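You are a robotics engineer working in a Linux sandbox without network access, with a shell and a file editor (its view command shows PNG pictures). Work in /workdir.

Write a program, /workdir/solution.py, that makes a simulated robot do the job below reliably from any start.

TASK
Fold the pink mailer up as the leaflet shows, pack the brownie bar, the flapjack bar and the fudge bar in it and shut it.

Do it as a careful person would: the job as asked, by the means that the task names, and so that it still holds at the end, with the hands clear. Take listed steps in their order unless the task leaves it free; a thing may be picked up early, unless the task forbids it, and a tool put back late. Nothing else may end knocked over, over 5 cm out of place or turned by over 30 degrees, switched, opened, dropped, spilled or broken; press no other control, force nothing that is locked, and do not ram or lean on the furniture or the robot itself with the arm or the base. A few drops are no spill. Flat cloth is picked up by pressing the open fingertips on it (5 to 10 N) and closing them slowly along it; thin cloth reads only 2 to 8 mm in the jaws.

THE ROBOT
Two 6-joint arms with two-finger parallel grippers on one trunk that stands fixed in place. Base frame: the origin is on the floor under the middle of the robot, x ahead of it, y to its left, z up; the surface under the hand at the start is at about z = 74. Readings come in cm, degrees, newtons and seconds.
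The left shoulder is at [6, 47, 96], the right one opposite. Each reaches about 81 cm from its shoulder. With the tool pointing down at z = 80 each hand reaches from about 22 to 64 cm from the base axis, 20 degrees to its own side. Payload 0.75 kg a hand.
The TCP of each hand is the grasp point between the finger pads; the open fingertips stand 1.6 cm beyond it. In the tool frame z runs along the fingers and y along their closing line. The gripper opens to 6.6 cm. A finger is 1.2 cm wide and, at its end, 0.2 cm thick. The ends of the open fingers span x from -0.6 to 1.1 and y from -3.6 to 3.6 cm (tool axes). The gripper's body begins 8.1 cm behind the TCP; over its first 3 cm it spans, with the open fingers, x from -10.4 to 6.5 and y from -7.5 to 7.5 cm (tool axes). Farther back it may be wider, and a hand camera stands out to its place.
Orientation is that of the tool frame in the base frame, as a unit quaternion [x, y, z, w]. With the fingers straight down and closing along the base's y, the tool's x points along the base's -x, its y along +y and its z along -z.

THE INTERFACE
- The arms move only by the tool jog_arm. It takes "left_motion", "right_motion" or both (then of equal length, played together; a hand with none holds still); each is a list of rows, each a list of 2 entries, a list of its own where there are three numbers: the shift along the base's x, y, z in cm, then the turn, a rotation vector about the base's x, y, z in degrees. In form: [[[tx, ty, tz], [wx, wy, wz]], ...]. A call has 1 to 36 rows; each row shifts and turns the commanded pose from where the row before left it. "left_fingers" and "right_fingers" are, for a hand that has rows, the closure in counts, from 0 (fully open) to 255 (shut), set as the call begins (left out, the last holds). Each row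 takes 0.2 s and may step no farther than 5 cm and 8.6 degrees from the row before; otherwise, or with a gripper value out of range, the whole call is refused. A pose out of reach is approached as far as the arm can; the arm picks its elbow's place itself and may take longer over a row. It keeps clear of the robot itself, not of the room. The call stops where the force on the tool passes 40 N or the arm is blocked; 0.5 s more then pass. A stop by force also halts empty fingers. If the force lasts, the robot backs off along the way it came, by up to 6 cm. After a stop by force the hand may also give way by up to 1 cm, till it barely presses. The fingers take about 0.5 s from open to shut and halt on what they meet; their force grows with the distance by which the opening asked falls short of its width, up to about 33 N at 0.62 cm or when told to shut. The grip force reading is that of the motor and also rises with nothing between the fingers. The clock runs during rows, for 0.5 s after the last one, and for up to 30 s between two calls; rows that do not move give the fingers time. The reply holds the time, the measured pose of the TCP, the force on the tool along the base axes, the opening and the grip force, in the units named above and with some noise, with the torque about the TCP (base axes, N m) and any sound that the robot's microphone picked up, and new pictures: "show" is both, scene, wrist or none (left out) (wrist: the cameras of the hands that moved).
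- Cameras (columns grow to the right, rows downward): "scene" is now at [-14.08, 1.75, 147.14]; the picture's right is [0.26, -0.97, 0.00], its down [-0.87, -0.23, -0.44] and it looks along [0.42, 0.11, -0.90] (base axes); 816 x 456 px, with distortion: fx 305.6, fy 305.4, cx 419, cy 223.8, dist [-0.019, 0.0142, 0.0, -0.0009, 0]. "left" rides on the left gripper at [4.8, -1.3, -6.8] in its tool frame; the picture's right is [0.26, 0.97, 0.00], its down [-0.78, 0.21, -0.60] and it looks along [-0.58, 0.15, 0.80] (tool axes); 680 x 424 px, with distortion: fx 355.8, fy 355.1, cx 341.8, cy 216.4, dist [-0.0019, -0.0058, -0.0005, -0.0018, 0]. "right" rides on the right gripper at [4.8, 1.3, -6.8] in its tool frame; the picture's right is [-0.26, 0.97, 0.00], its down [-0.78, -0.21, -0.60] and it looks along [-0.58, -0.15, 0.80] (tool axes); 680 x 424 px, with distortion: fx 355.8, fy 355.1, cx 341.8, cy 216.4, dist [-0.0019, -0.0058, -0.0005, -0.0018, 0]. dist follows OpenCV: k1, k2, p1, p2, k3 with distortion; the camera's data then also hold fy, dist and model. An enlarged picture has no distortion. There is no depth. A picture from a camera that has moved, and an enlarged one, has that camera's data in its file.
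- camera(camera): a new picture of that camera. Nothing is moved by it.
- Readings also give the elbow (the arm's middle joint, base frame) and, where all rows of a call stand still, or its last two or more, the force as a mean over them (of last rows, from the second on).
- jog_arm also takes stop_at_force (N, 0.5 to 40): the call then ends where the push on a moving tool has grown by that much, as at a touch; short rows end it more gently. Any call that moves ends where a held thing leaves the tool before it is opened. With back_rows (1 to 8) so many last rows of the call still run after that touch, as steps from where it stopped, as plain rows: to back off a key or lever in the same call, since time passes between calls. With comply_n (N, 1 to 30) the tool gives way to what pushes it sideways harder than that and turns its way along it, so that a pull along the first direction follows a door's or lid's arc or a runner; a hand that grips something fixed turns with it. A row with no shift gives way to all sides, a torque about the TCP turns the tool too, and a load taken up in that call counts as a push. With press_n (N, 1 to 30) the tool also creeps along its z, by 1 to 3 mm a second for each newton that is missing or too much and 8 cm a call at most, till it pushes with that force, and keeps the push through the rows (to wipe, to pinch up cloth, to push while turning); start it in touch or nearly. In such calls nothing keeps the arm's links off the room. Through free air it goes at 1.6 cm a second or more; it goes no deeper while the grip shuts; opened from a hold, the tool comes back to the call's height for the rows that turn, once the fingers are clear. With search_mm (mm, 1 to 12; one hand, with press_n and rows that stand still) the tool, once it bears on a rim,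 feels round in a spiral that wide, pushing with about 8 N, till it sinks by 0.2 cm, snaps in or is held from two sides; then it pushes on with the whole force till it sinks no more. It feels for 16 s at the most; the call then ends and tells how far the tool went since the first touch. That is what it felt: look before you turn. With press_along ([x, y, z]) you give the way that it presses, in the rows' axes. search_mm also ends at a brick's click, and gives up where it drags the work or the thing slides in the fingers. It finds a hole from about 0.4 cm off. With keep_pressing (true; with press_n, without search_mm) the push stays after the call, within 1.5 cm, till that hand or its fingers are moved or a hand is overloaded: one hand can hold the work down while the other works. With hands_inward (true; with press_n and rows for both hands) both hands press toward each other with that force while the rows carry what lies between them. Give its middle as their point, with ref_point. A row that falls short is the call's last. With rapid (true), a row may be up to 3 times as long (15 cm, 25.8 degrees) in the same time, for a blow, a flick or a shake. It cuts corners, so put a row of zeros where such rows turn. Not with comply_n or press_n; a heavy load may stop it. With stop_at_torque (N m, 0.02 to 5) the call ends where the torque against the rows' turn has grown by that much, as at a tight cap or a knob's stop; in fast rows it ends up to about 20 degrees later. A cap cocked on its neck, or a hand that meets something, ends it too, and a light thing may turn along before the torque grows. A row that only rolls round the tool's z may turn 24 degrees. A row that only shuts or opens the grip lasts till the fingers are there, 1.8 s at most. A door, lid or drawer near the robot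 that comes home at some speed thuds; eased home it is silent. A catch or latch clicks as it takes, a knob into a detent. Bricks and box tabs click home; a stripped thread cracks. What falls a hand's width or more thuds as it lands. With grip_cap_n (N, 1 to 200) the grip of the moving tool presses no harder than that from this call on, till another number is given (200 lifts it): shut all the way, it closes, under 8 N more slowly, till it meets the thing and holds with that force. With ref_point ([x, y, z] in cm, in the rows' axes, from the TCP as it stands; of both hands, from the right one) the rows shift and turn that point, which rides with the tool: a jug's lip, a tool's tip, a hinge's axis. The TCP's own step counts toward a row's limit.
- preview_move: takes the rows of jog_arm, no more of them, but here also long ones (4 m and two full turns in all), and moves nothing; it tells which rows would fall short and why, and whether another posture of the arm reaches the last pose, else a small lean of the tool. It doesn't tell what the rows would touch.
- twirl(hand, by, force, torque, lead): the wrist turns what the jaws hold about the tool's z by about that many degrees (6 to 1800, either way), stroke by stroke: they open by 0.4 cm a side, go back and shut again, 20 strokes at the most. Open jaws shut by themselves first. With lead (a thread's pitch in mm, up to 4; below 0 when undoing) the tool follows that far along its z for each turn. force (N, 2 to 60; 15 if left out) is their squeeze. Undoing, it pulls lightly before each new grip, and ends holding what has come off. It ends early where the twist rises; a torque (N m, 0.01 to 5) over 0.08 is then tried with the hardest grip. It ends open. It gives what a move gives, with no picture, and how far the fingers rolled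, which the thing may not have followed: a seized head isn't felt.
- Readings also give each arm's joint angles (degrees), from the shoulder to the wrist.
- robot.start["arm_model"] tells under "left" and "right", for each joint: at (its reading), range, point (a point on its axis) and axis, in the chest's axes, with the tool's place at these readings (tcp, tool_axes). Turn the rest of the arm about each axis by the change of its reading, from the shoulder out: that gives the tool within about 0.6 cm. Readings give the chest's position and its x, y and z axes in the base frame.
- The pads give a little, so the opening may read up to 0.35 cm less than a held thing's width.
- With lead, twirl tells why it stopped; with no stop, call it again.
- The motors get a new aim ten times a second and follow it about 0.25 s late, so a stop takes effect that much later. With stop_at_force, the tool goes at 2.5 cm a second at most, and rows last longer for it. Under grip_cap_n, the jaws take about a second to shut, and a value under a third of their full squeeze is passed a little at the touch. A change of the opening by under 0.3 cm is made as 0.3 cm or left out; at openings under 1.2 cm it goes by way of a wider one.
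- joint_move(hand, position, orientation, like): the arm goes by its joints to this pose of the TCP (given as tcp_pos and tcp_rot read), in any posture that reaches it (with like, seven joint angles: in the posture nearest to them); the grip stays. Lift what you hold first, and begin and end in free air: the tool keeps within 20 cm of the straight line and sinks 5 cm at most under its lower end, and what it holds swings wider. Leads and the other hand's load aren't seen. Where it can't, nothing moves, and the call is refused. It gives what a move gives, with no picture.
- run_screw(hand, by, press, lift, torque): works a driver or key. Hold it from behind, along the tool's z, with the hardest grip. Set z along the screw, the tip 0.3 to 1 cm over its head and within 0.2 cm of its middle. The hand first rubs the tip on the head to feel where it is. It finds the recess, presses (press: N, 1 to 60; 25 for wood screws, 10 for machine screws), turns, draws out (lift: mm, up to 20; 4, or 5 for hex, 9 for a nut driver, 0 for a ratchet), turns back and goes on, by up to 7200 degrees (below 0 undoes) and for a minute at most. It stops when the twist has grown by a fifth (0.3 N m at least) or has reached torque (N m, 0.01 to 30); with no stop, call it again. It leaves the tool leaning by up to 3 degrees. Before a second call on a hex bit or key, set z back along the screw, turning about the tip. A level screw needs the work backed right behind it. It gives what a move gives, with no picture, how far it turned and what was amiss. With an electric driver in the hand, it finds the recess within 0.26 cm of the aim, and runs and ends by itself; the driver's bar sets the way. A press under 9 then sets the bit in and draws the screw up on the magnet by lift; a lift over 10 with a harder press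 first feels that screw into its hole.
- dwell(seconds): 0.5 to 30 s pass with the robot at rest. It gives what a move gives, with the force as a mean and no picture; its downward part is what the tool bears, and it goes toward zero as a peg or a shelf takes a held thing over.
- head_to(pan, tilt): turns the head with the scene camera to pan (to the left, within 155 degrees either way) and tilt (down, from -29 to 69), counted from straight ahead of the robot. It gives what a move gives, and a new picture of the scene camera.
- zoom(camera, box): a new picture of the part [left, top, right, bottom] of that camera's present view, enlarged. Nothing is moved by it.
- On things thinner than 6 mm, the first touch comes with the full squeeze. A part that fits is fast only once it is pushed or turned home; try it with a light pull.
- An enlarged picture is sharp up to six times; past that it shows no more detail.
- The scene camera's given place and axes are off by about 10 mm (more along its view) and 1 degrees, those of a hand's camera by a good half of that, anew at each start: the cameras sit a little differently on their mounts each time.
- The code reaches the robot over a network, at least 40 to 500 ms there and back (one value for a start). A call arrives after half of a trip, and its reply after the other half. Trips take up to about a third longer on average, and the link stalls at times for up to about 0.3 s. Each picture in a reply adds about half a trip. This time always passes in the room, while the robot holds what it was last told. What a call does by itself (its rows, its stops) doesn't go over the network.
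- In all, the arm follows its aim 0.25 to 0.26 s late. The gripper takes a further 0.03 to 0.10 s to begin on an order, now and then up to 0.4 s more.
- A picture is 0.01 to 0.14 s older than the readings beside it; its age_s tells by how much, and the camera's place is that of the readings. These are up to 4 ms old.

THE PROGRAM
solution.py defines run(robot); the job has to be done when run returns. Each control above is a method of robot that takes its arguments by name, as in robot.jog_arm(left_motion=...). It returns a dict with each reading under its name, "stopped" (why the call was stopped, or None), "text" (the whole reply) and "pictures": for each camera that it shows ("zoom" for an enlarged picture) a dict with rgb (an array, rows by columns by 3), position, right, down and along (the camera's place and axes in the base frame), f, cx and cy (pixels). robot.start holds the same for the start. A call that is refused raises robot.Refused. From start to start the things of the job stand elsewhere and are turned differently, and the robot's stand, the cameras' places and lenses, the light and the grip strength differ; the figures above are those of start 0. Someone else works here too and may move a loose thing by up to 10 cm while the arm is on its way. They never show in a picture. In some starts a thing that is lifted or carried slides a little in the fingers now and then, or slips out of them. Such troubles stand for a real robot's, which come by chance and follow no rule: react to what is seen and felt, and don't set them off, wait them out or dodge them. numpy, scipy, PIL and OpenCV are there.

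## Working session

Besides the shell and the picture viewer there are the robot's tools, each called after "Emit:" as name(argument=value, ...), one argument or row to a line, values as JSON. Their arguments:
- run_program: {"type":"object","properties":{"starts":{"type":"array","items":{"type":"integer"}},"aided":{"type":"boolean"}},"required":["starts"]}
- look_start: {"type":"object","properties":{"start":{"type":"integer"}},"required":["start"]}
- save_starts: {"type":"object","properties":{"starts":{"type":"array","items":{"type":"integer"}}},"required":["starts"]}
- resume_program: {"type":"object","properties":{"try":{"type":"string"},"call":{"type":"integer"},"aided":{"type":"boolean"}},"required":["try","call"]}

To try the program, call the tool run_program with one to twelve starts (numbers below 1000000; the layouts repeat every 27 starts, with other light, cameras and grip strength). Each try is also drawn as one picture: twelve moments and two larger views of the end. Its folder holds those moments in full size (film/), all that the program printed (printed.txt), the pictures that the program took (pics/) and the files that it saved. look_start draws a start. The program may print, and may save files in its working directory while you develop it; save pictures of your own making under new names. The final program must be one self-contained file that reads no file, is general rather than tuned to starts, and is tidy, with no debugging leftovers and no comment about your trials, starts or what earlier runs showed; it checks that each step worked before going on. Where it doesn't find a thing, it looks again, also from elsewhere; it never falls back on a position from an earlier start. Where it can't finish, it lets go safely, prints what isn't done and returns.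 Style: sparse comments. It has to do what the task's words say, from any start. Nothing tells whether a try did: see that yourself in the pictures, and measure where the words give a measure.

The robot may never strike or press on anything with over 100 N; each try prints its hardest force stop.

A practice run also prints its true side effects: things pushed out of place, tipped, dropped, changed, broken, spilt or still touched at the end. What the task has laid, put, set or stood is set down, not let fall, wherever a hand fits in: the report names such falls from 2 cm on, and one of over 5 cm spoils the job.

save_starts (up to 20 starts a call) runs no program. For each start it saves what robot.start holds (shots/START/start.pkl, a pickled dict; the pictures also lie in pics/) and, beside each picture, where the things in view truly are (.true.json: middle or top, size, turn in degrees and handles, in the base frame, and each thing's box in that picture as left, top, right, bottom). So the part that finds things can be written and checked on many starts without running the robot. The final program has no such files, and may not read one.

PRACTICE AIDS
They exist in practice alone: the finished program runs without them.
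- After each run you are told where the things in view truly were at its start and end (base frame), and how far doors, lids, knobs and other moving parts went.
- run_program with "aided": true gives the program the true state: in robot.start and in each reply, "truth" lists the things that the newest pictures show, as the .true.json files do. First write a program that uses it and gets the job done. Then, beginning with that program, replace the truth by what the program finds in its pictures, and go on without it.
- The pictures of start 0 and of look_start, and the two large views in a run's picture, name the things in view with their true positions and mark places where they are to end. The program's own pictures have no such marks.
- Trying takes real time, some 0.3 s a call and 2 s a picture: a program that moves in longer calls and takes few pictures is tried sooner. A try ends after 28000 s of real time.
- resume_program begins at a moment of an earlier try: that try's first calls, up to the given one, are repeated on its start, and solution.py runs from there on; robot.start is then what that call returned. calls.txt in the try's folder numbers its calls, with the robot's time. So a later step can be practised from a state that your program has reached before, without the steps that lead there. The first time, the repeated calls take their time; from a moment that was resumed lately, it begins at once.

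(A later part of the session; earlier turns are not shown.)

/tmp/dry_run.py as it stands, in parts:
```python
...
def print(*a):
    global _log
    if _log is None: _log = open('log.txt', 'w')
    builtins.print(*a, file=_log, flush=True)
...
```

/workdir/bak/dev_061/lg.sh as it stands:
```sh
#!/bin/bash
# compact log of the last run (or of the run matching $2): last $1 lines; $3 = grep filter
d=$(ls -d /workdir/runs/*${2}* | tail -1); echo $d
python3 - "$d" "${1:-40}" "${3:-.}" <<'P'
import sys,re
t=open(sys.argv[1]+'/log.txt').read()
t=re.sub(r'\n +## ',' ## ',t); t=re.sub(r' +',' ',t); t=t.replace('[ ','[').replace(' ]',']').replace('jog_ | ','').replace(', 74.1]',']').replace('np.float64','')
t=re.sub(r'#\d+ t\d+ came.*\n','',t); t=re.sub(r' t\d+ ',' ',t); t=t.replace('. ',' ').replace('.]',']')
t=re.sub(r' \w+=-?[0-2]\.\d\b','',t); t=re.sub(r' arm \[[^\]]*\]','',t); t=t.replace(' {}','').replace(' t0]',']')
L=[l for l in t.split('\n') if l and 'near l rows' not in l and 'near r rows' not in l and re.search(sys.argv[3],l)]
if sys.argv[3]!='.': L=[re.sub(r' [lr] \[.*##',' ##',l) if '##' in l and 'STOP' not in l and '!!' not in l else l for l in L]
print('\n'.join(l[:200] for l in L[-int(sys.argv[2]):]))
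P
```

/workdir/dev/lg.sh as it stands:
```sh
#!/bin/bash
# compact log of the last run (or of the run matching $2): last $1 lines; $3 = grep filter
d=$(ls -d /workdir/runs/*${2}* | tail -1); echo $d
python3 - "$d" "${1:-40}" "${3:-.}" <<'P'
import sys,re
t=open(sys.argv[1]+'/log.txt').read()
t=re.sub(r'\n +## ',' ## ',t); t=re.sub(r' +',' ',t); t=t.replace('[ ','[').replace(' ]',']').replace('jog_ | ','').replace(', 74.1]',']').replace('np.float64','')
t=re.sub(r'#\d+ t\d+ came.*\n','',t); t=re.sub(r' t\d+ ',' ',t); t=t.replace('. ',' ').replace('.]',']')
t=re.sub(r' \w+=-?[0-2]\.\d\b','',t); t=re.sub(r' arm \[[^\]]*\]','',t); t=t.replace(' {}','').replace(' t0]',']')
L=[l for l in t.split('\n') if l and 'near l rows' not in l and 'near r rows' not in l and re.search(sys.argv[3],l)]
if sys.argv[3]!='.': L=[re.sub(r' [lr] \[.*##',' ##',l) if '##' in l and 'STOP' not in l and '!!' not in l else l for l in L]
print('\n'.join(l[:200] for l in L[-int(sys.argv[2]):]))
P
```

Emit:
run_program(
  starts=[17,1,9,18,10,24,2,15],
  aided=true,
)

```text
start 17: the program ran to its end; ended at 147 s after 88 calls; force stops 0; side effects: none; picture: runs/063_start17/film.png
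truly, at the start (base frame, cm): pink mailer middle [27.2, -13.8, 74.1], turned -113.0 degrees; brownie bar middle [42.0, 21.6, 74.9], turned 102.0 degrees; pink mailer inside top [27.5, -13.9, 74.2], turned -113.0 degrees; flapjack bar middle [54.1, -42.4, 74.8], turned 173.0 degrees; fudge bar middle [60.4, -26.1, 74.8], turned -35.0 degrees; pink mailer right lid wing middle [40.1, -31.3, 74.1], turned to 0.0 degrees (shut 90.0, open 0.0); pink mailer right back ear middle [31.0, -28.4, 74.1], turned to 0.0 degrees (shut 90.0, open 0.0); pink mailer lid middle [44.2, -20.9, 74.1], turned to -0.0 degrees (shut 90.0, open 0.0); pink mailer left inner wall middle [34.7, 4.3, 74.1], turned to 0.0 degrees (shut 90.0, open 0.0); pink mailer back wall middle [35.8, -17.4, 74.1], turned to -0.0 degrees (shut 90.0, open 0.0); pink mailer left wall top middle [33.4, 1.2, 74.1], turned to 0.0 degrees (shut 90.0, open 0.0); pink mailer right outer wall middle [22.2, -25.6, 74.1], turned to 0.0 degrees (shut 90.0, open 0.0); pink mailer right wall top middle [20.9, -28.8, 74.1], turned to 0.0 degrees (shut 90.0, open 0.0); pink mailer left outer wall middle [32.1, -2.0, 74.1], turned to 0.0 degrees (shut 90.0, open 0.0); pink mailer right inner wall middle [19.6, -31.9, 74.1], turned to 0.0 degrees (shut 90.0, open 0.0); pink mailer left back ear middle [40.3, -6.2, 74.1], turned to 0.0 degrees (shut 90.0, open 0.0)
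truly, at the end (base frame, cm): pink mailer middle [27.2, -13.8, 74.1], turned -113.0 degrees; brownie bar middle [42.0, 21.6, 74.9], turned 102.0 degrees; pink mailer inside top [27.5, -13.9, 74.2], turned -113.0 degrees; flapjack bar middle [54.1, -42.4, 74.8], turned 173.0 degrees; fudge bar middle [60.4, -26.1, 74.8], turned -35.0 degrees; pink mailer right lid wing middle [40.1, -31.3, 74.1], turned to 0.0 degrees (shut 90.0, open 0.0)
truly, parts that move: pink mailer right lid wing turns from 90 (shut) to 0 (open) degrees: 0 at the start, 0 to 0 on the way, 0 at the end; pink mailer right back ear turns from 90 (shut) to 0 (open) degrees: 0 at the start, 0 to 0 on the way, 0 at the end; pink mailer lid turns from 90 (shut) to 0 (open) degrees: -0 at the start, -0 to -0 on the way, -0 at the end; pink mailer left inner wall turns from 90 (shut) to 0 (open) degrees: 0 at the start, 0 to 0 on the way, 0 at the end; pink mailer back wall turns from 90 (shut) to 0 (open) degrees: -0 at the start, -0 to -0 on the way, -0 at the end; pink mailer left wall top turns from 90 (shut) to 0 (open) degrees: 0 at the start, 0 to 0 on the way, 0 at the end; pink mailer right outer wall turns from 90 (shut) to 0 (open) degrees: 0 at the start, 0 to 0 on the way, 0 at the end; pink mailer right wall top turns from 90 (shut) to 0 (open) degrees: 0 at the start, 0 to 0 on the way, 0 at the end
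FAILED the bars could not be laid aside

start 1: the program ran to its end; ended at 498 s after 219 calls; force stops 1, the hardest at 40 N; side effects: bake box is still touched; bake box right inner is still touched; picture: runs/063_start1/film.png
truly, at the start (base frame, cm): pink mailer middle [34.3, -11.7, 74.1], turned -112.0 degrees; brownie bar middle [39.5, 32.1, 74.9], turned 153.0 degrees; pink mailer inside top [34.7, -11.8, 74.2], turned -112.0 degrees; flapjack bar middle [47.2, -37.2, 75.0], turned -130.0 degrees; fudge bar middle [58.1, -20.1, 75.0], turned -29.0 degrees; pink mailer left front ear middle [30.4, 2.9, 74.1], turned to -0.0 degrees (shut 90.0, open 0.0); pink mailer left wall top middle [40.4, 3.3, 74.1], turned to 0.0 degrees (shut 90.0, open 0.0); pink mailer left inner wall middle [41.7, 6.5, 74.1], turned to 0.0 degrees (shut 90.0, open 0.0); pink mailer left outer wall middle [39.1, 0.2, 74.1], turned to 0.0 degrees (shut 90.0, open 0.0); pink mailer right lid wing middle [47.3, -29.1, 74.1], turned to -0.0 degrees (shut 90.0, open 0.0); pink mailer right back ear middle [38.2, -26.3, 74.1], turned to 0.0 degrees (shut 90.0, open 0.0); pink mailer left back ear middle [47.3, -4.0, 74.1], turned to 0.0 degrees (shut 90.0, open 0.0); pink mailer front wall middle [25.7, -8.2, 74.1], turned to 0.0 degrees (shut 90.0, open 0.0); pink mailer right outer wall middle [29.4, -23.5, 74.1], turned to 0.0 degrees (shut 90.0, open 0.0); pink mailer right wall top middle [28.1, -26.7, 74.1], turned to 0.0 degrees (shut 90.0, open 0.0); pink mailer lid middle [51.4, -18.7, 74.1], turned to -0.0 degrees (shut 90.0, open 0.0)
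truly, at the end (base frame, cm): pink mailer middle [40.6, -16.3, 121.8], turned -104.0 degrees; brownie bar middle [40.7, 43.3, 74.9], turned -40.0 degrees; pink mailer inside top [40.9, -16.5, 122.0], turned -104.0 degrees; flapjack bar middle [41.8, -42.9, 74.8], turned -140.0 degrees; fudge bar middle [30.7, -47.1, 74.8], turned -140.0 degrees; pink mailer right outer wall middle [37.8, -28.3, 118.3], turned to -7.6 degrees (shut 90.0, open 0.0); pink mailer right back ear middle [42.1, -30.3, 124.7], turned to -8.9 degrees (shut 90.0, open 0.0); pink mailer right wall top middle [37.2, -31.5, 117.1], turned to -2.6 degrees (shut 90.0, open 0.0); pink mailer right front ear middle [30.3, -25.3, 118.1], turned to -26.8 degrees (shut 90.0, open 0.0); pink mailer right inner wall middle [36.8, -34.5, 115.7], turned to -2.1 degrees (shut 90.0, open 0.0); pink mailer back wall middle [44.6, -18.9, 127.6], turned to 76.7 degrees (shut 90.0, open 0.0); pink mailer right lid wing middle [38.9, -30.9, 133.6], turned to 0.0 degrees (shut 90.0, open 0.0); pink mailer front wall middle [34.1, -14.6, 121.6], turned to 91.9 degrees (shut 90.0, open 0.0); pink mailer lid middle [41.6, -20.3, 136.2], turned to -0.1 degrees (shut 90.0, open 0.0); pink mailer left back ear middle [47.7, -7.6, 130.5], turned to -5.3 degrees (shut 90.0, open 0.0); pink mailer left outer wall middle [43.7, -4.3, 124.9], turned to 0.4 degrees (shut 90.0, open 0.0)
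truly, parts that move: pink mailer left front ear turns from 90 (shut) to 0 (open) degrees: -0 at the start, -50 to 1.5 on the way, -26.7 at the end; pink mailer left wall top turns from 90 (shut) to 0 (open) degrees: 0 at the start, 0 to 1.2 on the way, 1.1 at the end; pink mailer left inner wall turns from 90 (shut) to 0 (open) degrees: 0 at the start, 0 to 0 on the way, 0 at the end; pink mailer left outer wall turns from 90 (shut) to 0 (open) degrees: 0 at the start, 0 to 1.6 on the way, 0.4 at the end; pink mailer right lid wing turns from 90 (shut) to 0 (open) degrees: -0 at the start, -0 to -0 on the way, 0 at the end; pink mailer right back ear turns from 90 (shut) to 0 (open) degrees: 0 at the start, -20.4 to 0 on the way, -8.9 at the end; pink mailer left back ear turns from 90 (shut) to 0 (open) degrees: 0 at the start, -26.9 to 2.6 on the way, -5.3 at the end; pink mailer front wall turns from 90 (shut) to 0 (open) degrees: 0 at the start, 0 to 155.3 on the way, 91.9 at the end
FAILED the mailer is not to be seen

start 9: the program ran to its end; ended at 497 s after 203 calls; force stops 0; side effects: bake box is still touched; bake box right inner is still touched; picture: runs/063_start9/film.png
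truly, at the start (base frame, cm): pink mailer middle [31.4, 3.8, 74.1], turned -75.0 degrees; brownie bar middle [32.2, 31.6, 74.9], turned 130.0 degrees; pink mailer inside top [31.8, 3.9, 74.2], turned -75.0 degrees; flapjack bar middle [35.5, -30.1, 74.8], turned 137.0 degrees; fudge bar middle [57.6, -27.2, 74.8], turned 104.0 degrees; pink mailer left back ear middle [37.1, 17.8, 74.1], turned to 0.0 degrees (shut 90.0, open 0.0); pink mailer left lid wing middle [46.5, 19.4, 74.1], turned to 0.0 degrees (shut 90.0, open 0.0); pink mailer back wall middle [40.4, 6.2, 74.1], turned to -0.0 degrees (shut 90.0, open 0.0); pink mailer left outer wall middle [28.1, 16.1, 74.1], turned to 0.0 degrees (shut 90.0, open 0.0); pink mailer left wall top middle [27.2, 19.4, 74.1], turned to 0.0 degrees (shut 90.0, open 0.0); pink mailer lid middle [49.2, 8.6, 74.1], turned to -0.0 degrees (shut 90.0, open 0.0); pink mailer left inner wall middle [26.3, 22.7, 74.1], turned to 0.0 degrees (shut 90.0, open 0.0); pink mailer right inner wall middle [36.5, -15.2, 74.1], turned to 0.0 degrees (shut 90.0, open 0.0); pink mailer right wall top middle [35.6, -11.9, 74.1], turned to 0.0 degrees (shut 90.0, open 0.0); pink mailer tuck flap middle [57.8, 10.9, 74.1], turned to -0.0 degrees (shut 90.0, open 0.0); pink mailer right outer wall middle [34.7, -8.6, 74.1], turned to 0.0 degrees (shut 90.0, open 0.0)
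truly, at the end (base frame, cm): pink mailer middle [40.0, -15.9, 120.8], turned -102.0 degrees; brownie bar middle [41.3, 43.3, 74.9], turned 142.0 degrees; pink mailer inside top [40.3, -16.1, 121.1], turned -102.0 degrees; flapjack bar middle [41.4, -43.3, 74.8], turned 40.0 degrees; fudge bar middle [30.7, -47.1, 74.8], turned 40.0 degrees; pink mailer right outer wall middle [37.6, -28.1, 117.7], turned to -8.1 degrees (shut 90.0, open 0.0); pink mailer right back ear middle [42.4, -29.7, 123.7], turned to -1.2 degrees (shut 90.0, open 0.0); pink mailer right wall top middle [37.1, -31.3, 116.6], turned to -2.3 degrees (shut 90.0, open 0.0); pink mailer right front ear middle [29.9, -25.5, 118.2], turned to -26.9 degrees (shut 90.0, open 0.0); pink mailer right inner wall middle [36.7, -34.4, 115.2], turned to -1.9 degrees (shut 90.0, open 0.0); pink mailer back wall middle [44.8, -18.2, 126.4], turned to 73.9 degrees (shut 90.0, open 0.0); pink mailer front wall middle [33.4, -14.6, 121.3], turned to 92.1 degrees (shut 90.0, open 0.0); pink mailer right lid wing middle [40.8, -30.5, 133.0], turned to 0.0 degrees (shut 90.0, open 0.0); pink mailer lid middle [43.1, -19.8, 135.3], turned to 0.0 degrees (shut 90.0, open 0.0); pink mailer left back ear middle [47.5, -6.7, 128.8], turned to -5.7 degrees (shut 90.0, open 0.0); pink mailer left outer wall middle [42.6, -3.7, 123.6], turned to 0.5 degrees (shut 90.0, open 0.0)
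truly, parts that move: pink mailer left back ear turns from 90 (shut) to 0 (open) degrees: 0 at the start, -28.8 to 3.3 on the way, -5.7 at the end; pink mailer left lid wing turns from 90 (shut) to 0 (open) degrees: 0 at the start, -11.9 to 40.8 on the way, -2.5 at the end; pink mailer back wall turns from 90 (shut) to 0 (open) degrees: -0 at the start, -0 to 146.2 on the way, 73.9 at the end; pink mailer left outer wall turns from 90 (shut) to 0 (open) degrees: 0 at the start, 0 to 1.7 on the way, 0.5 at the end; pink mailer left wall top turns from 90 (shut) to 0 (open) degrees: 0 at the start, -0.1 to 1.3 on the way, 1 at the end; pink mailer lid turns from 90 (shut) to 0 (open) degrees: -0 at the start, -1.6 to 2.5 on the way, 0 at the end; pink mailer left inner wall turns from 90 (shut) to 0 (open) degrees: 0 at the start, 0 to 0.1 on the way, 0 at the end; pink mailer right inner wall turns from 90 (shut) to 0 (open) degrees: 0 at the start, -1.9 to 0 on the way, -1.9 at the end
FAILED the mailer is not to be seen

start 18: the program ran to its end; ended at 1060 s after 469 calls; force stops 0; side effects: none; picture: runs/063_start18/film.png
truly, at the start (base frame, cm): pink mailer middle [31.1, -3.2, 74.1], turned -58.0 degrees; brownie bar middle [34.8, 39.9, 74.9], turned -109.0 degrees; pink mailer inside top [31.4, -3.0, 74.2], turned -58.0 degrees; flapjack bar middle [23.6, -31.4, 74.8], turned -111.0 degrees; fudge bar middle [40.8, -41.4, 74.8], turned -129.0 degrees; pink mailer right inner wall middle [41.4, -19.9, 74.1], turned to 0.0 degrees (shut 90.0, open 0.0); pink mailer right wall top middle [39.7, -17.0, 74.1], turned to 0.0 degrees (shut 90.0, open 0.0); pink mailer right outer wall middle [37.8, -14.1, 74.1], turned to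 0.0 degrees (shut 90.0, open 0.0); pink mailer left back ear middle [32.5, 11.8, 74.1], turned to 0.0 degrees (shut 90.0, open 0.0); pink mailer back wall middle [39.0, 1.7, 74.1], turned to -0.0 degrees (shut 90.0, open 0.0); pink mailer right front ear middle [29.7, -18.3, 74.1], turned to -0.0 degrees (shut 90.0, open 0.0); pink mailer right back ear middle [45.2, -8.7, 74.1], turned to 0.0 degrees (shut 90.0, open 0.0); pink mailer left outer wall middle [24.3, 7.6, 74.1], turned to 0.0 degrees (shut 90.0, open 0.0); pink mailer left lid wing middle [41.0, 16.1, 74.1], turned to 0.0 degrees (shut 90.0, open 0.0); pink mailer lid middle [46.8, 6.5, 74.1], turned to -0.0 degrees (shut 90.0, open 0.0); pink mailer left wall top middle [22.5, 10.5, 74.1], turned to 0.0 degrees (shut 90.0, open 0.0)
truly, at the end (base frame, cm): pink mailer middle [42.6, -0.5, 74.1], turned -97.0 degrees; brownie bar middle [43.5, 4.3, 75.1], turned 173.0 degrees; pink mailer inside top [43.0, -0.6, 74.2], turned -97.0 degrees; flapjack bar middle [42.8, -1.1, 75.0], turned 173.0 degrees; fudge bar middle [42.6, -5.8, 75.0], turned -7.0 degrees; pink mailer tuck flap middle [45.5, -0.9, 93.5], turned to 67.2 degrees (shut 90.0, open 0.0); pink mailer right lid wing middle [45.0, -9.3, 86.6], turned to 96.8 degrees (shut 90.0, open 0.0); pink mailer lid middle [48.4, -1.2, 86.5], turned to 1.1 degrees (shut 90.0, open 0.0); pink mailer right wall top middle [41.5, -9.8, 80.5], turned to 87.8 degrees (shut 90.0, open 0.0); pink mailer left lid wing middle [47.0, 7.5, 86.6], turned to 96.6 degrees (shut 90.0, open 0.0)
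truly, parts that move: pink mailer right inner wall turns from 90 (shut) to 0 (open) degrees: 0 at the start, -0.1 to 105.4 on the way, 92.5 at the end; pink mailer right wall top turns from 90 (shut) to 0 (open) degrees: 0 at the start, -0.1 to 102.8 on the way, 87.8 at the end; pink mailer right outer wall turns from 90 (shut) to 0 (open) degrees: 0 at the start, -0.1 to 90.4 on the way, 89.6 at the end; pink mailer left back ear turns from 90 (shut) to 0 (open) degrees: 0 at the start, -27.6 to 172 on the way, 89.5 at the end; pink mailer back wall turns from 90 (shut) to 0 (open) degrees: -0 at the start, -0 to 146.7 on the way, 90.5 at the end; pink mailer right front ear turns from 90 (shut) to 0 (open) degrees: -0 at the start, -55.3 to 172 on the way, 89.6 at the end; pink mailer right back ear turns from 90 (shut) to 0 (open) degrees: 0 at the start, -19.8 to 172 on the way, 89.6 at the end; pink mailer left outer wall turns from 90 (shut) to 0 (open) degrees: 0 at the start, -0.9 to 90.4 on the way, 89.6 at the end
FAILED the lid is not shut

start 10: the program ran to its end; ended at 889 s after 395 calls; force stops 0; side effects: none; picture: runs/063_start10/film.png
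truly, at the start (base frame, cm): pink mailer middle [26.4, -2.3, 74.1], turned -127.0 degrees; brownie bar middle [39.7, 29.3, 74.9], turned 136.0 degrees; pink mailer inside top [26.7, -2.6, 74.2], turned -127.0 degrees; flapjack bar middle [40.9, -33.9, 74.8], turned -155.0 degrees; fudge bar middle [52.1, -22.7, 75.0], turned 171.0 degrees; pink mailer left wall top middle [36.2, 10.6, 74.1], turned to 0.0 degrees (shut 90.0, open 0.0); pink mailer left outer wall middle [34.1, 7.9, 74.1], turned to 0.0 degrees (shut 90.0, open 0.0); pink mailer left inner wall middle [38.2, 13.3, 74.1], turned to 0.0 degrees (shut 90.0, open 0.0); pink mailer left front ear middle [26.4, 12.8, 74.1], turned to -0.0 degrees (shut 90.0, open 0.0); pink mailer left back ear middle [40.9, 1.7, 74.1], turned to 0.0 degrees (shut 90.0, open 0.0); pink mailer right lid wing middle [34.5, -22.5, 74.1], turned to 0.0 degrees (shut 90.0, open 0.0); pink mailer front wall middle [19.0, 3.3, 74.1], turned to 0.0 degrees (shut 90.0, open 0.0); pink mailer tuck flap middle [48.2, -18.9, 74.1], turned to -0.0 degrees (shut 90.0, open 0.0); pink mailer back wall middle [33.8, -8.0, 74.1], turned to -0.0 degrees (shut 90.0, open 0.0); pink mailer lid middle [41.1, -13.5, 74.1], turned to -0.0 degrees (shut 90.0, open 0.0); pink mailer right back ear middle [26.4, -17.5, 74.1], turned to 0.0 degrees (shut 90.0, open 0.0)
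truly, at the end (base frame, cm): pink mailer middle [38.9, 0.4, 74.1], turned -89.0 degrees; brownie bar middle [42.1, 43.5, 74.9], turned 140.0 degrees; pink mailer inside top [39.3, 0.4, 74.2], turned -89.0 degrees; flapjack bar middle [42.7, -42.8, 74.8], turned 40.0 degrees; fudge bar middle [31.7, -47.3, 74.8], turned 40.0 degrees; pink mailer right lid wing middle [46.3, -10.7, 86.6], turned to -0.9 degrees (shut 90.0, open 0.0); pink mailer right inner wall middle [39.1, -19.2, 74.2], turned to 0.3 degrees (shut 90.0, open 0.0); pink mailer left lid wing middle [46.2, 11.6, 86.6], turned to -1.8 degrees (shut 90.0, open 0.0); pink mailer right wall top middle [39.1, -15.9, 74.1], turned to 0.4 degrees (shut 90.0, open 0.0); pink mailer tuck flap middle [47.0, 0.4, 95.3], turned to 0.1 degrees (shut 90.0, open 0.0); pink mailer right back ear middle [42.7, -9.0, 77.4], turned to 89.2 degrees (shut 90.0, open 0.0); pink mailer right front ear middle [35.7, -9.2, 77.1], turned to 86.8 degrees (shut 90.0, open 0.0); pink mailer right outer wall middle [39.1, -12.4, 74.1], turned to 0.2 degrees (shut 90.0, open 0.0); pink mailer left wall top middle [38.8, 9.7, 80.6], turned to 73.3 degrees (shut 90.0, open 0.0); pink mailer lid middle [46.2, 0.4, 86.4], turned to 0.4 degrees (shut 90.0, open 0.0)
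truly, parts that move: pink mailer left wall top turns from 90 (shut) to 0 (open) degrees: 0 at the start, -0.5 to 101.8 on the way, 73.3 at the end; pink mailer left outer wall turns from 90 (shut) to 0 (open) degrees: 0 at the start, -1.7 to 90.6 on the way, 89.7 at the end; pink mailer left inner wall turns from 90 (shut) to 0 (open) degrees: 0 at the start, 0 to 105.6 on the way, 105.6 at the end; pink mailer left front ear turns from 90 (shut) to 0 (open) degrees: -0 at the start, -59.2 to 172 on the way, 89.6 at the end; pink mailer left back ear turns from 90 (shut) to 0 (open) degrees: 0 at the start, -27.4 to 172 on the way, 89.5 at the end; pink mailer right lid wing turns from 90 (shut) to 0 (open) degrees: 0 at the start, -1.1 to 0.1 on the way, -0.9 at the end; pink mailer front wall turns from 90 (shut) to 0 (open) degrees: 0 at the start, 0 to 157.7 on the way, 90.1 at the end; pink mailer tuck flap turns from 90 (shut) to 0 (open) degrees: -0 at the start, -0 to 0.1 on the way, 0.1 at the end
FAILED the left wall is not locked

start 24: the program ran to its end; ended at 1256 s after 595 calls; force stops 0; side effects: none; picture: runs/063_start24/film.png
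truly, at the start (base frame, cm): pink mailer middle [31.9, 10.7, 74.1], turned -89.0 degrees; brownie bar middle [52.4, 31.0, 74.9], turned -16.0 degrees; pink mailer inside top [32.3, 10.7, 74.2], turned -89.0 degrees; flapjack bar middle [30.3, -30.9, 74.8], turned 49.0 degrees; fudge bar middle [53.6, -15.0, 74.8], turned 139.0 degrees; pink mailer right inner wall middle [32.2, -8.9, 74.1], turned to 0.0 degrees (shut 90.0, open 0.0); pink mailer left outer wall middle [31.7, 23.5, 74.1], turned to 0.0 degrees (shut 90.0, open 0.0); pink mailer right wall top middle [32.1, -5.6, 74.1], turned to 0.0 degrees (shut 90.0, open 0.0); pink mailer left back ear middle [40.9, 22.9, 74.1], turned to 0.0 degrees (shut 90.0, open 0.0); pink mailer left wall top middle [31.7, 26.9, 74.1], turned to 0.0 degrees (shut 90.0, open 0.0); pink mailer right outer wall middle [32.1, -2.1, 74.1], turned to 0.0 degrees (shut 90.0, open 0.0); pink mailer right front ear middle [22.9, -1.5, 74.1], turned to -0.0 degrees (shut 90.0, open 0.0); pink mailer left inner wall middle [31.6, 30.3, 74.1], turned to 0.0 degrees (shut 90.0, open 0.0); pink mailer back wall middle [41.2, 10.8, 74.1], turned to -0.0 degrees (shut 90.0, open 0.0); pink mailer left front ear middle [22.6, 22.6, 74.1], turned to -0.0 degrees (shut 90.0, open 0.0); pink mailer left lid wing middle [50.4, 22.1, 74.1], turned to 0.0 degrees (shut 90.0, open 0.0)
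truly, at the end (base frame, cm): pink mailer middle [42.9, 2.4, 74.1], turned -99.0 degrees; brownie bar middle [44.0, 7.2, 75.1], turned -8.0 degrees; flapjack bar middle [43.3, 1.9, 75.0], turned 171.0 degrees; fudge bar middle [42.6, -2.9, 75.0], turned 173.0 degrees; pink mailer left lid wing middle [43.9, 10.9, 82.1], turned to 96.3 degrees (shut 90.0, open 0.0); pink mailer left wall top middle [44.5, 11.7, 80.5], turned to 87.8 degrees (shut 90.0, open 0.0); pink mailer tuck flap middle [36.5, 3.5, 86.3], turned to 57.4 degrees (shut 90.0, open 0.0); pink mailer left front ear middle [41.2, 12.2, 77.1], turned to 89.6 degrees (shut 90.0, open 0.0); pink mailer left outer wall middle [44.5, 11.9, 77.3], turned to 89.6 degrees (shut 90.0, open 0.0); pink mailer left inner wall middle [44.4, 11.4, 77.4], turned to 92.5 degrees (shut 90.0, open 0.0); pink mailer lid middle [44.0, 2.3, 83.9], turned to 53.7 degrees (shut 90.0, open 0.0); pink mailer right lid wing middle [41.1, -5.9, 82.1], turned to 96.5 degrees (shut 90.0, open 0.0)
truly, parts that move: pink mailer right inner wall turns from 90 (shut) to 0 (open) degrees: 0 at the start, 0 to 107 on the way, 90.6 at the end; pink mailer left outer wall turns from 90 (shut) to 0 (open) degrees: 0 at the start, -1.1 to 90.4 on the way, 89.6 at the end; pink mailer right wall top turns from 90 (shut) to 0 (open) degrees: 0 at the start, -0.1 to 103.3 on the way, 89.6 at the end; pink mailer left back ear turns from 90 (shut) to 0 (open) degrees: 0 at the start, -28.9 to 172 on the way, 89.5 at the end; pink mailer left wall top turns from 90 (shut) to 0 (open) degrees: 0 at the start, -0.4 to 102.8 on the way, 87.8 at the end; pink mailer right outer wall turns from 90 (shut) to 0 (open) degrees: 0 at the start,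 -0.1 to 90.5 on the way, 89.6 at the end; pink mailer right front ear turns from 90 (shut) to 0 (open) degrees: -0 at the start, -58 to 172 on the way, 89.6 at the end; pink mailer left inner wall turns from 90 (shut) to 0 (open) degrees: 0 at the start, 0 to 107.5 on the way, 92.5 at the end
FAILED the lid is not shut

start 2: the program ran to its end; ended at 531 s after 202 calls; force stops 1, the hardest at 40 N; side effects: none; picture: runs/063_start2/film.png
truly, at the start (base frame, cm): pink mailer middle [29.2, -6.9, 74.1], turned -68.0 degrees; brownie bar middle [45.2, 19.4, 74.9], turned -161.0 degrees; pink mailer inside top [29.6, -6.7, 74.2], turned -68.0 degrees; flapjack bar middle [35.4, -36.8, 74.8], turned 104.0 degrees; fudge bar middle [52.0, -30.3, 74.8], turned 87.0 degrees; pink mailer left back ear middle [33.2, 7.8, 74.1], turned to 0.0 degrees (shut 90.0, open 0.0); pink mailer back wall middle [37.9, -3.4, 74.1], turned to -0.0 degrees (shut 90.0, open 0.0); pink mailer left lid wing middle [42.3, 10.5, 74.1], turned to 0.0 degrees (shut 90.0, open 0.0); pink mailer left outer wall middle [24.4, 5.0, 74.1], turned to 0.0 degrees (shut 90.0, open 0.0); pink mailer lid middle [46.4, 0.1, 74.1], turned to -0.0 degrees (shut 90.0, open 0.0); pink mailer left wall top middle [23.1, 8.2, 74.1], turned to 0.0 degrees (shut 90.0, open 0.0); pink mailer right inner wall middle [36.6, -25.0, 74.1], turned to 0.0 degrees (shut 90.0, open 0.0); pink mailer right wall top middle [35.3, -21.9, 74.1], turned to 0.0 degrees (shut 90.0, open 0.0); pink mailer left inner wall middle [21.9, 11.3, 74.1], turned to 0.0 degrees (shut 90.0, open 0.0); pink mailer right front ear middle [25.3, -21.5, 74.1], turned to -0.0 degrees (shut 90.0, open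 0.0); pink mailer right outer wall middle [34.0, -18.7, 74.1], turned to 0.0 degrees (shut 90.0, open 0.0)
truly, at the end (base frame, cm): pink mailer middle [39.3, -4.3, 78.2], turned -94.0 degrees; brownie bar middle [41.8, 42.9, 74.9], turned -40.0 degrees; pink mailer inside top [39.6, -4.4, 78.0], turned -94.0 degrees; flapjack bar middle [29.5, -42.3, 74.8], turned 105.0 degrees; fudge bar middle [45.4, -43.0, 74.8], turned 40.0 degrees; pink mailer right front ear middle [35.1, -15.8, 85.3], turned to -30.4 degrees (shut 90.0, open 0.0); pink mailer front wall middle [36.9, -4.2, 84.4], turned to 94.5 degrees (shut 90.0, open 0.0); pink mailer right inner wall middle [37.9, -23.9, 78.2], turned to -1.2 degrees (shut 90.0, open 0.0); pink mailer right wall top middle [38.2, -20.5, 78.2], turned to -1.1 degrees (shut 90.0, open 0.0); pink mailer right outer wall middle [38.4, -17.1, 78.2], turned to 0.3 degrees (shut 90.0, open 0.0)
truly, parts that move: pink mailer left back ear turns from 90 (shut) to 0 (open) degrees: 0 at the start, -25.6 to 2 on the way, -5.5 at the end; pink mailer back wall turns from 90 (shut) to 0 (open) degrees: -0 at the start, -0 to 147.1 on the way, 65.9 at the end; pink mailer left lid wing turns from 90 (shut) to 0 (open) degrees: 0 at the start, -14.3 to 31.5 on the way, -2 at the end; pink mailer left outer wall turns from 90 (shut) to 0 (open) degrees: 0 at the start, 0 to 1.8 on the way, 0.6 at the end; pink mailer lid turns from 90 (shut) to 0 (open) degrees: -0 at the start, -0.9 to 2.6 on the way, -0.9 at the end; pink mailer left wall top turns from 90 (shut) to 0 (open) degrees: 0 at the start, 0 to 1.2 on the way, 1 at the end; pink mailer right inner wall turns from 90 (shut) to 0 (open) degrees: 0 at the start, -2.1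 to 0.4 on the way, -1.2 at the end; pink mailer right wall top turns from 90 (shut) to 0 (open) degrees: 0 at the start, -2.5 to 0.3 on the way, -1.1 at the end
FAILED the mailer does not look as it should

start 15: the program ran to its end; ended at 1303 s after 524 calls; force stops 0; side effects: none; picture: runs/063_start15/film.png
truly, at the start (base frame, cm): pink mailer middle [32.6, 3.0, 74.1], turned -51.0 degrees; brownie bar middle [51.0, 45.6, 74.9], turned 58.0 degrees; pink mailer inside top [32.9, 3.2, 74.2], turned -51.0 degrees; flapjack bar middle [28.1, -21.7, 74.8], turned 17.0 degrees; fudge bar middle [53.0, -24.1, 74.8], turned 138.0 degrees; pink mailer left lid wing middle [40.0, 23.4, 74.1], turned to 0.0 degrees (shut 90.0, open 0.0); pink mailer left back ear middle [32.1, 18.1, 74.1], turned to 0.0 degrees (shut 90.0, open 0.0); pink mailer lid middle [46.9, 14.6, 74.1], turned to -0.0 degrees (shut 90.0, open 0.0); pink mailer back wall middle [39.8, 8.8, 74.1], turned to -0.0 degrees (shut 90.0, open 0.0); pink mailer tuck flap middle [53.8, 20.2, 74.1], turned to -0.0 degrees (shut 90.0, open 0.0); pink mailer front wall middle [25.4, -2.9, 74.1], turned to 0.0 degrees (shut 90.0, open 0.0); pink mailer right front ear middle [33.0, -12.2, 74.1], turned to -0.0 degrees (shut 90.0, open 0.0); pink mailer left outer wall middle [24.5, 12.9, 74.1], turned to 0.0 degrees (shut 90.0, open 0.0); pink mailer left wall top middle [22.3, 15.6, 74.1], turned to 0.0 degrees (shut 90.0, open 0.0); pink mailer left inner wall middle [20.2, 18.2, 74.1], turned to 0.0 degrees (shut 90.0, open 0.0); pink mailer right outer wall middle [40.6, -7.0, 74.1], turned to 0.0 degrees (shut 90.0, open 0.0)
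truly, at the end (base frame, cm): pink mailer middle [41.5, -1.0, 74.1], turned -90.0 degrees; brownie bar middle [41.9, 3.9, 75.1], turned 0.0 degrees; pink mailer inside top [41.9, -1.0, 74.2], turned -90.0 degrees; flapjack bar middle [41.5, -43.9, 74.8], turned -141.0 degrees; fudge bar middle [30.5, -47.6, 74.8], turned 39.0 degrees; pink mailer right lid wing middle [47.9, -12.1, 86.6], turned to 0.0 degrees (shut 90.0, open 0.0); pink mailer left lid wing middle [47.8, 10.2, 86.6], turned to -1.8 degrees (shut 90.0, open 0.0); pink mailer right wall top middle [41.5, -10.3, 80.5], turned to 88.0 degrees (shut 90.0, open 0.0); pink mailer right front ear middle [38.1, -10.4, 77.2], turned to 89.5 degrees (shut 90.0, open 0.0); pink mailer left wall top middle [41.4, 8.4, 80.5], turned to 88.8 degrees (shut 90.0, open 0.0); pink mailer right outer wall middle [41.5, -10.6, 77.3], turned to 89.6 degrees (shut 90.0, open 0.0); pink mailer right inner wall middle [41.5, -10.1, 77.4], turned to 92.3 degrees (shut 90.0, open 0.0); pink mailer left front ear middle [38.0, 8.4, 77.2], turned to 89.5 degrees (shut 90.0, open 0.0); pink mailer left outer wall middle [41.4, 8.6, 77.3], turned to 89.6 degrees (shut 90.0, open 0.0); pink mailer left inner wall middle [41.4, 8.2, 77.4], turned to 91.3 degrees (shut 90.0, open 0.0); pink mailer tuck flap middle [48.0, -0.9, 95.4], turned to 0.1 degrees (shut 90.0, open 0.0)
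truly, parts that move: pink mailer left lid wing turns from 90 (shut) to 0 (open) degrees: 0 at the start, -12.9 to 31.5 on the way, -1.8 at the end; pink mailer left back ear turns from 90 (shut) to 0 (open) degrees: 0 at the start, -27.7 to 172 on the way, 89.5 at the end; pink mailer lid turns from 90 (shut) to 0 (open) degrees: -0 at the start, -1.4 to 3.1 on the way, -0 at the end; pink mailer back wall turns from 90 (shut) to 0 (open) degrees: -0 at the start, -0 to 146.6 on the way, 89 at the end; pink mailer tuck flap turns from 90 (shut) to 0 (open) degrees: -0 at the start, -0 to 0.1 on the way, 0.1 at the end; pink mailer front wall turns from 90 (shut) to 0 (open) degrees: 0 at the start, 0 to 158.4 on the way, 89 at the end; pink mailer right front ear turns from 90 (shut) to 0 (open) degrees: -0 at the start, -61.5 to 172 on the way, 89.5 at the end; pink mailer left outer wall turns from 90 (shut) to 0 (open) degrees: 0 at the start, -1.1 to 90.5 on the way, 89.6 at the end
FAILED the brownie bar is not to be seen
```

```bash
cd /workdir; cat > dev/tr.sh <<'E'
#!/bin/bash
# troubles of a batch
for d in /workdir/runs/$1_*; do echo "-- $(basename $d) $(grep '=== done' $d/log.txt | tail -1 | cut -c10-70)"; awk '/^#/{n=$1} /Trouble/{print n, $0}' $d/log.txt | sed 's/(the readings.*//; s/the force on the tool passed its limit//' | cut -c1-110 | uniq -f1 -c | head -${2:-8}; done
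E
chmod +x dev/tr.sh; dev/tr.sh 063
```

```text
-- 063_start1 laying the bars aside sim 120 real 120 cpu 8
      1 #208 Trouble: stopped in row 4 (right hand):  at 40 N 
      1 #219 Trouble FINAL the mailer is not to be seen
-- 063_start10 turning the ears in sim 656 real 222 cpu 8
      1 #395 Trouble FINAL the left wall is not locked
-- 063_start15 the right side wall sim 1198 real 208 cpu 5
      1 #23 Trouble: the fudge bar has moved
      1 #523 Trouble FINAL the brownie bar is not to be seen
-- 063_start17 finding the blank sim 34 real 44 cpu 3
      8 #25 Trouble: the flapjack bar has moved
      1 #84 Trouble FINAL the bars could not be laid aside
-- 063_start18 packing the flapjack bar sim 961 real 34 cpu 3
      1 #466 Trouble: the left hand does not reach [50.8 10.6 95.6]
      2 #467 Trouble: the left hand does not reach [50.9 10.6 95.6]
      1 #469 Trouble FINAL the lid is not shut
-- 063_start2 laying the bars aside sim 175 real 163 cpu 14
      1 #24 Trouble: the flapjack bar has moved
      3 #46 Trouble: the brownie bar has moved
      1 #192 Trouble: stopped in row 6 (right hand):  at 40 N 
      1 #202 Trouble FINAL the mailer does not look as it should
-- 063_start24 packing the flapjack bar sim 1090 real 38 cpu 2
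      1 #55 Trouble: stopped in row 9 (right hand): the held thing left the tool; the commanded pose is now the measur
      1 #595 Trouble FINAL the lid is not shut
-- 063_start9 laying the bars aside sim 124 real 113 cpu 8
      1 #203 Trouble FINAL the mailer is not to be seen
```

```bash
cd /workdir; dev/lg.sh 22 063_start9 | head -17| cut -c1-190; dev/lg.sh 22 063_start1/ 2>/dev/null| head -1;  grep -E "^#(20[0-9]|21[0-3]) " runs/063_start1/log.txt | sed 's/  */ /g' | cut -c1-170; ls runs/063_start9/film runs/063_start9/pics | tail -22 | tr '\n' ' '
```

```text
/workdir/runs/063_start9
 look [0.02 0.13 0.04] (28, 1) [41.67 1.13 -0.93]
#183 l [-9.23 3.8 0.87] e[0.12 -0.2 0.17] F[-0 -2 4] w6.60/0
#184 l [-9.32 4.06 -0.01] e[0.03 0.06 0.08] F[-4 4 21] w6.58/0
#185 l [-9.3 4.07 -0.01] e[0.05 0.07 0.08] F[-3 2 23] w6.29/6
#186 l [-8.99 4.04 1.48] e[-0.12 0.04 0.11] F[-7 7 14] w6.17/7
#187 l [-9.59 4.1 5.62] e[-0.25 0.1 -0.29] F[2 -2 2] w6.58/0 ## [[41.0, 1.3] -1] F=7.8 B=83 lbe=-5.7
 look [-0.1 -0.15 -0.03] (58, 3) {'front': 7.7} [41.57 0.97 -0.97]
#190 l [-10.07 3.29 3.45] e[-0.06 0.29 -0.22] F[-3 8 4] w6.58/0 | r [2.6 -8.32 2.48] e[-0 -0.02 -0.02] F[-6 -6 4] w0.00/17 ## [[41.0, 1.3] -1] F=7.8 B=83
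 look [-0.06 0.21 0.12] (61, 2) {'front': 8.4, 'back': 85.8} [41.51 1.18 -0.85]
#191 r [2.82 -8.33 0.09] e[0.22 -0.03 -0.01] F[-9 -10 27] w0.00/17
#192 l [-7.94 2.82 4.38] e[-0.72 -0.18 -0.41] F[3 -10 -7] w6.60/1 (r F27)
#193 l [0.63 2.37 4.66] e[-0.56 -0.63 0.85] F[-11 12 13] w6.53/0 (r F28)
#194 dwel (r F23)
#195 l [-4.06 3.48 11.49] e[0.33 0.48 -0.81] F[1 1 -6] w6.58/0 (r F23)
#196 l [-8.09 3.44 15.96] e[0.31 0.44 -0.8] F[3 -8 -4] w6.58/0 (r F23)
#197 r [-0.74 -13.1 7.28] e[0.27 0.17 -0.25] F[11 5 -5] w0.00/18
/workdir/runs/063_start1/sw_216.pkl
#202 t443 jog_ | l [-10.03 2.77 3.64] e[-0.02 -0.23 -0.02] F[-4. 10. 3.] w6.55/0 | r [ 2.64 -8.25 2.27] e[ 0.04 0.05 -0.23] F[-5. -4. 5.] w0.00/17
#203 t446 jog_ | r [ 2.8 -8.37 0.13] e[ 0.2 -0.07 0.03] F[-4. -5. 22.] w0.00/17
#204 t449 jog_ | l [-7.92 2.94 4.37] e[-0.7 -0.06 -0.41] F[ 3. -10. -7.] w6.58/1 (r F20)
#205 t452 jog_ | l [0.61 2.41 4.63] e[-0.58 -0.59 0.82] F[-11. 13. 14.] w6.52/0 (r F19)
#206 t477 dwel (r F20)
#207 t480 jog_ | l [-3.69 3.62 11.52] e[ 0.69 0.62 -0.79] F[-0. 0. -5.] w6.55/0 (r F15)
#208 t481 jog_ | l [-5.78 3.53 14.56] e[ 2.62 0.53 -2.2 ] F[-2. 4. 3.] w6.55/0 (r F0) STOP stopped in row 4 (right hand): the force on the tool passed its limit at 40 N (
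#209 t482 jog_ | l [-5.23 3.72 14.65] e[0.55 0.19 0.08] F[-3. 6. 0.] w6.55/0
#210 t483 jog_ | l [-5.21 3.7 14.66] e[0.57 0.17 0.1 ] F[-4. 5. -0.] w6.55/0
#211 t485 jog_ | l [-9.63 3.26 21.2 ] e[ 0.82 -0.21 -0.08] F[-0. 1. -6.] w6.55/0
#212 t486 jog_ | r [ 2.84 -8.32 0.21] e[-0.08 -0.01 0.13] F[-0. 1. -7.] w0.00/17
#213 t488 jog_ | r [ -0.32 -13.42 8.14] e[ 0.41 -0.05 0.68] F[ 8. 5. -6.] w0.00/18
211_left.json 211_left.png 212_left.json 212_left.png 218_left.json 218_left.png 219_left.json 219_left.png 225_left.json 225_left.png 228_left.json 228_left.png 228_right.json 228_right.png 240_zoom.json 240_zoom.png 241_scene.json 241_scene.png 242_scene.json 242_scene.png 243_scene.json 243_scene.png 
```

View /workdir/runs/063_start9/film.png

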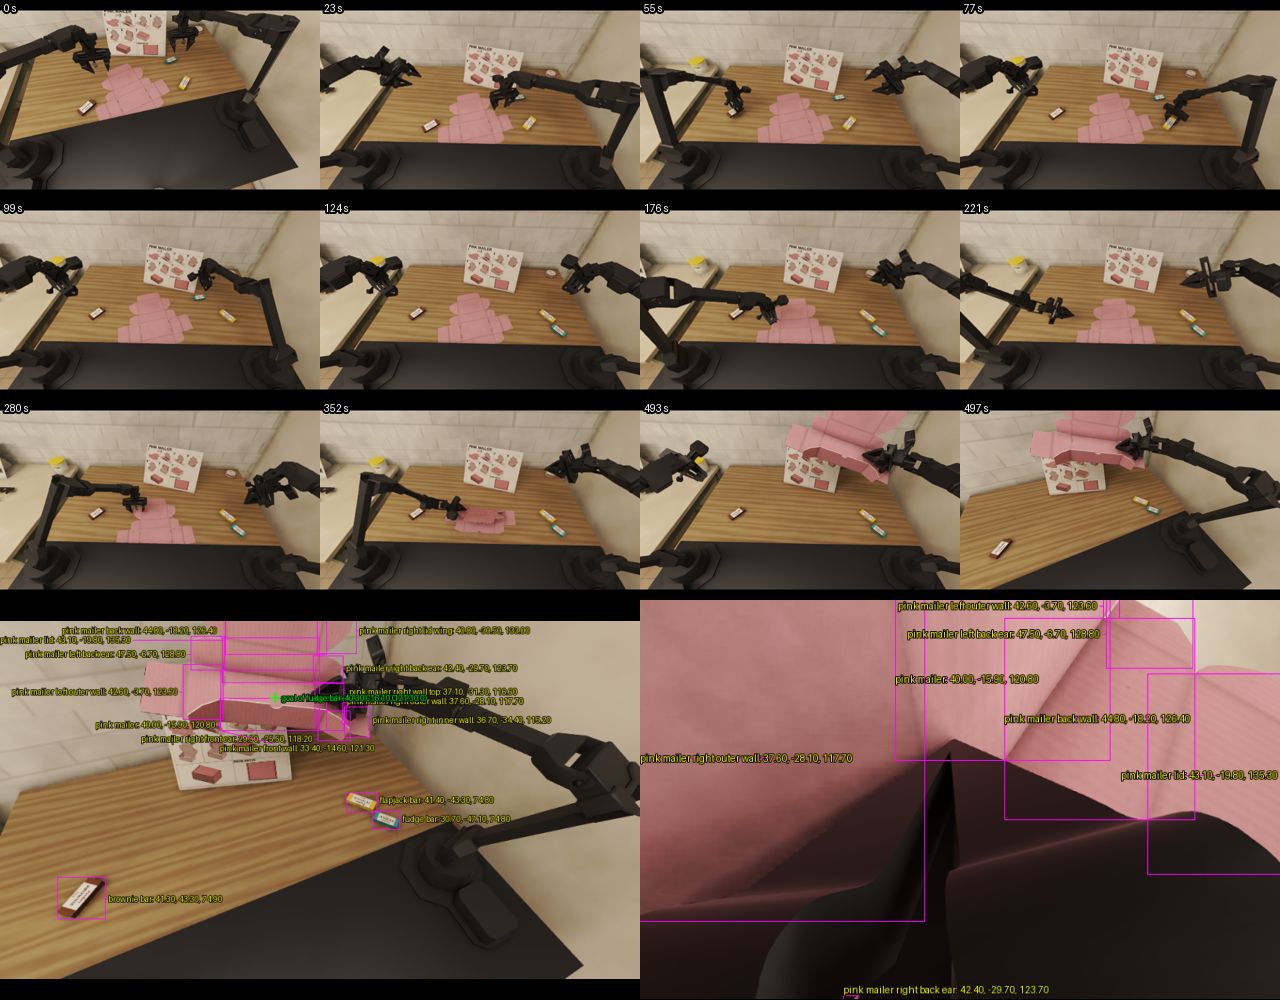

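```bash
cd /workdir; for s in 17 15 2; do echo "-- $s"; grep -E "^   bar |Trouble: the|in hand" runs/063_start$s/log.txt | sed 's/  */ /g' | cut -c1-120 | head -14; done; dev/lg.sh 1000 063_start17 | sed -n '/^#1[6-9] /,/^#27 /p' | cut -c1-150; ls runs/063_start17/pics | sed -n '20,36p' | tr '\n' ' '
```

```text
-- 17
 bar flapjack [ 53.63 -42.15 173.28] [-1.47 0.55 0.18] 0.33 0 40 0
Trouble: the flapjack bar has moved
 bar flapjack [ 53.6 -42.17 172.59] [-1.5 0.53 -0.52] 0.34 0 40 0
Trouble: the flapjack bar has moved
 bar flapjack [ 53.62 -42.22 173.27] [-1.48 0.49 0.16] 0.35 0 40 0
Trouble: the flapjack bar has moved
 bar flapjack [ 53.6 -42.21 173.14] [-1.51 0.49 0.04] 0.32 0 40 0
Trouble: the flapjack bar has moved
 bar flapjack [ 53.59 -42.16 172.58] [-1.52 0.55 -0.51] 0.32 0 40 0
Trouble: the flapjack bar has moved
 bar flapjack [ 53.57 -42.16 172.85] [-1.54 0.54 -0.26] 0.32 0 40 0
Trouble: the flapjack bar has moved
 bar flapjack [ 53.63 -42.2 174.02] [-1.48 0.5 0.92] 0.34 0 40 0
Trouble: the flapjack bar has moved
-- 15
Trouble: the fudge bar has moved
 bar flapjack [ 28.13 -21.39 17.2 ] [ 0.07 -0.3 -0.21] 0.89 180 -12 0
 bar flapjack [ 27.96 -21.47 17.56] [-0.18 -0.08 0.36] 0.48 180 -12 0
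 bar fudge [ 58.99 -18.86 141.69] [ 0.35 -0.08 0.03] 0.84 180 -36 0
 bar fudge [ 59.06 -19.03 142.17] [ 0.07 -0.17 0.48] 0.64 180 -36 0
 bar brownie [50.64 45.8 59.25] [-0.08 0. 1.26] 0.83 0 -16 0
 bar brownie [50.57 45.78 58.49] [-0.07 -0.02 -0.76] 0.74 0 -16 0
 in hand [ 0.1 -0.16 -0.94]
-- 2
 bar flapjack [ 35.97 -36.59 104.55] [-0.1 -0.41 1.28] 0.87 0 -12 0
Trouble: the flapjack bar has moved
 bar fudge [ 52.63 -30.18 87.11] [ 0.14 -0.49 0.73] 0.87 0 -12 0
 bar fudge [ 52.64 -30.27 87.43] [ 0.02 -0.08 0.32] 0.84 0 -12 0
 bar brownie [45.56 19.53 19.39] [-0.29 0.17 0.7 ] 0.46 0 -12 0
Trouble: the brownie bar has moved
 bar brownie [45.55 19.55 19.46] [-0.3 0.18 1.1 ] 0.44 0 -12 0
Trouble: the brownie bar has moved
 bar brownie [45.58 19.52 19.46] [-0.27 0.15 1.13] 0.49 0 -12 0
Trouble: the brownie bar has moved
 bar brownie [45.55 19.55 19.34] [-0.31 0.18 1.5 ] 0.44 0 -12 0
 bar brownie [45.6 19.52 19.18] [ 0.05 -0.03 -0.16] 0.26 0 -12 0
#17 l [-2.34 26.04 9.01] e[-0.03 0 0.01] F[-9 5 1] w6.60/0 | r [8.21 -2.1 10.84] e[-0.06 -0.04 -0.16] F[-1 -3 3] w6.60/0 ## [[27.2, -13.8] -23] 
 calib [-0.93 1.01 -1.82 1.99 1.07 0.89 0.03 -0.14 -0.22 -0.05 0.17 -0.01 0.67 -0.65 0.96 -3.09 -2.67 0.5 -0.06 0.15 -0.27 -0.44 0.41 -0.04 1.75 -0.57
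#20 zoom ## [[27.2, -13.8] -23] 
 scene [1.99 -0.69 -2.29 -0.22 -0.72 0.38] [157 0]
=== done finding the blank sim 34 real 44 cpu 3
#21 head ## [[27.2, -13.8] -23] 
#24 r [34.44 -16.43 6.37] e[0.1 -0.15 0.05] F[-8 -3 4] w6.60/0 ## [[27.2, -13.8] -23] 
 bar flapjack [53.63 -42.15 173.28] [-1.47 0.55 0.18] 0.33 0 40 0
#25 r [34.3 -15.93 2.84] e[0.03 0 0.04] F[-5 -4 5] w6.60/0 ## [[27.2, -13.8] -23] 
Trouble: the flapjack bar has moved
#26 r [34.39 -15.91 2.93] e[0.12 0.02 0.13] F[-4 -2 5] w6.60/0
#27 r [34.35 -15.84 2.82] e[0.09 0.09 0.02] F[-6 -5 5] w6.60/0
020_right.png 024_zoom.json 024_zoom.png 025_scene.json 025_scene.png 029_right.json 029_right.png 030_right.json 030_right.png 036_scene.json 036_scene.png 038_right.json 038_right.png 039_right.json 039_right.png 046_scene.json 046_scene.png 
```

```bash
cd /workdir; python3 - <<'E'
import cv2,glob,numpy as np
def g(s,pat): return sorted(glob.glob(f'runs/063_start{s}/pics/{pat}'))
print([f[-14:] for f in g(2,'0[2-6]*_[lr]*.png')])
print([f[-14:] for f in g(15,'*_scene.png')][-2:])
F=g(17,'029_right.png')+g(17,'030_right.png')+g(2,'0[2-6]*_right.png')[1:3][-1:]+g(2,'0[4-6]*_left.png')[:2]
ims=[cv2.imread(f) for f in F]
sc=cv2.imread(g(15,'*_scene.png')[-1]); ims.append(cv2.resize(sc[150:362,240:580],(680,424)))
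cv2.imwrite('/tmp/m.png',cv2.resize(np.vstack([np.hstack(ims[:3]),np.hstack(ims[3:])]),None,fx=.75,fy=.75)); print(F)
E
```

```text
['s/021_left.png', '/021_right.png', '/028_right.png', '/029_right.png', '/038_right.png', '/040_right.png', 's/058_left.png', 's/059_left.png', 's/068_left.png', 's/069_left.png']
['/533_scene.png', '/549_scene.png']
['runs/063_start17/pics/029_right.png', 'runs/063_start17/pics/030_right.png', 'runs/063_start2/pics/029_right.png', 'runs/063_start2/pics/058_left.png', 'runs/063_start2/pics/059_left.png']
```

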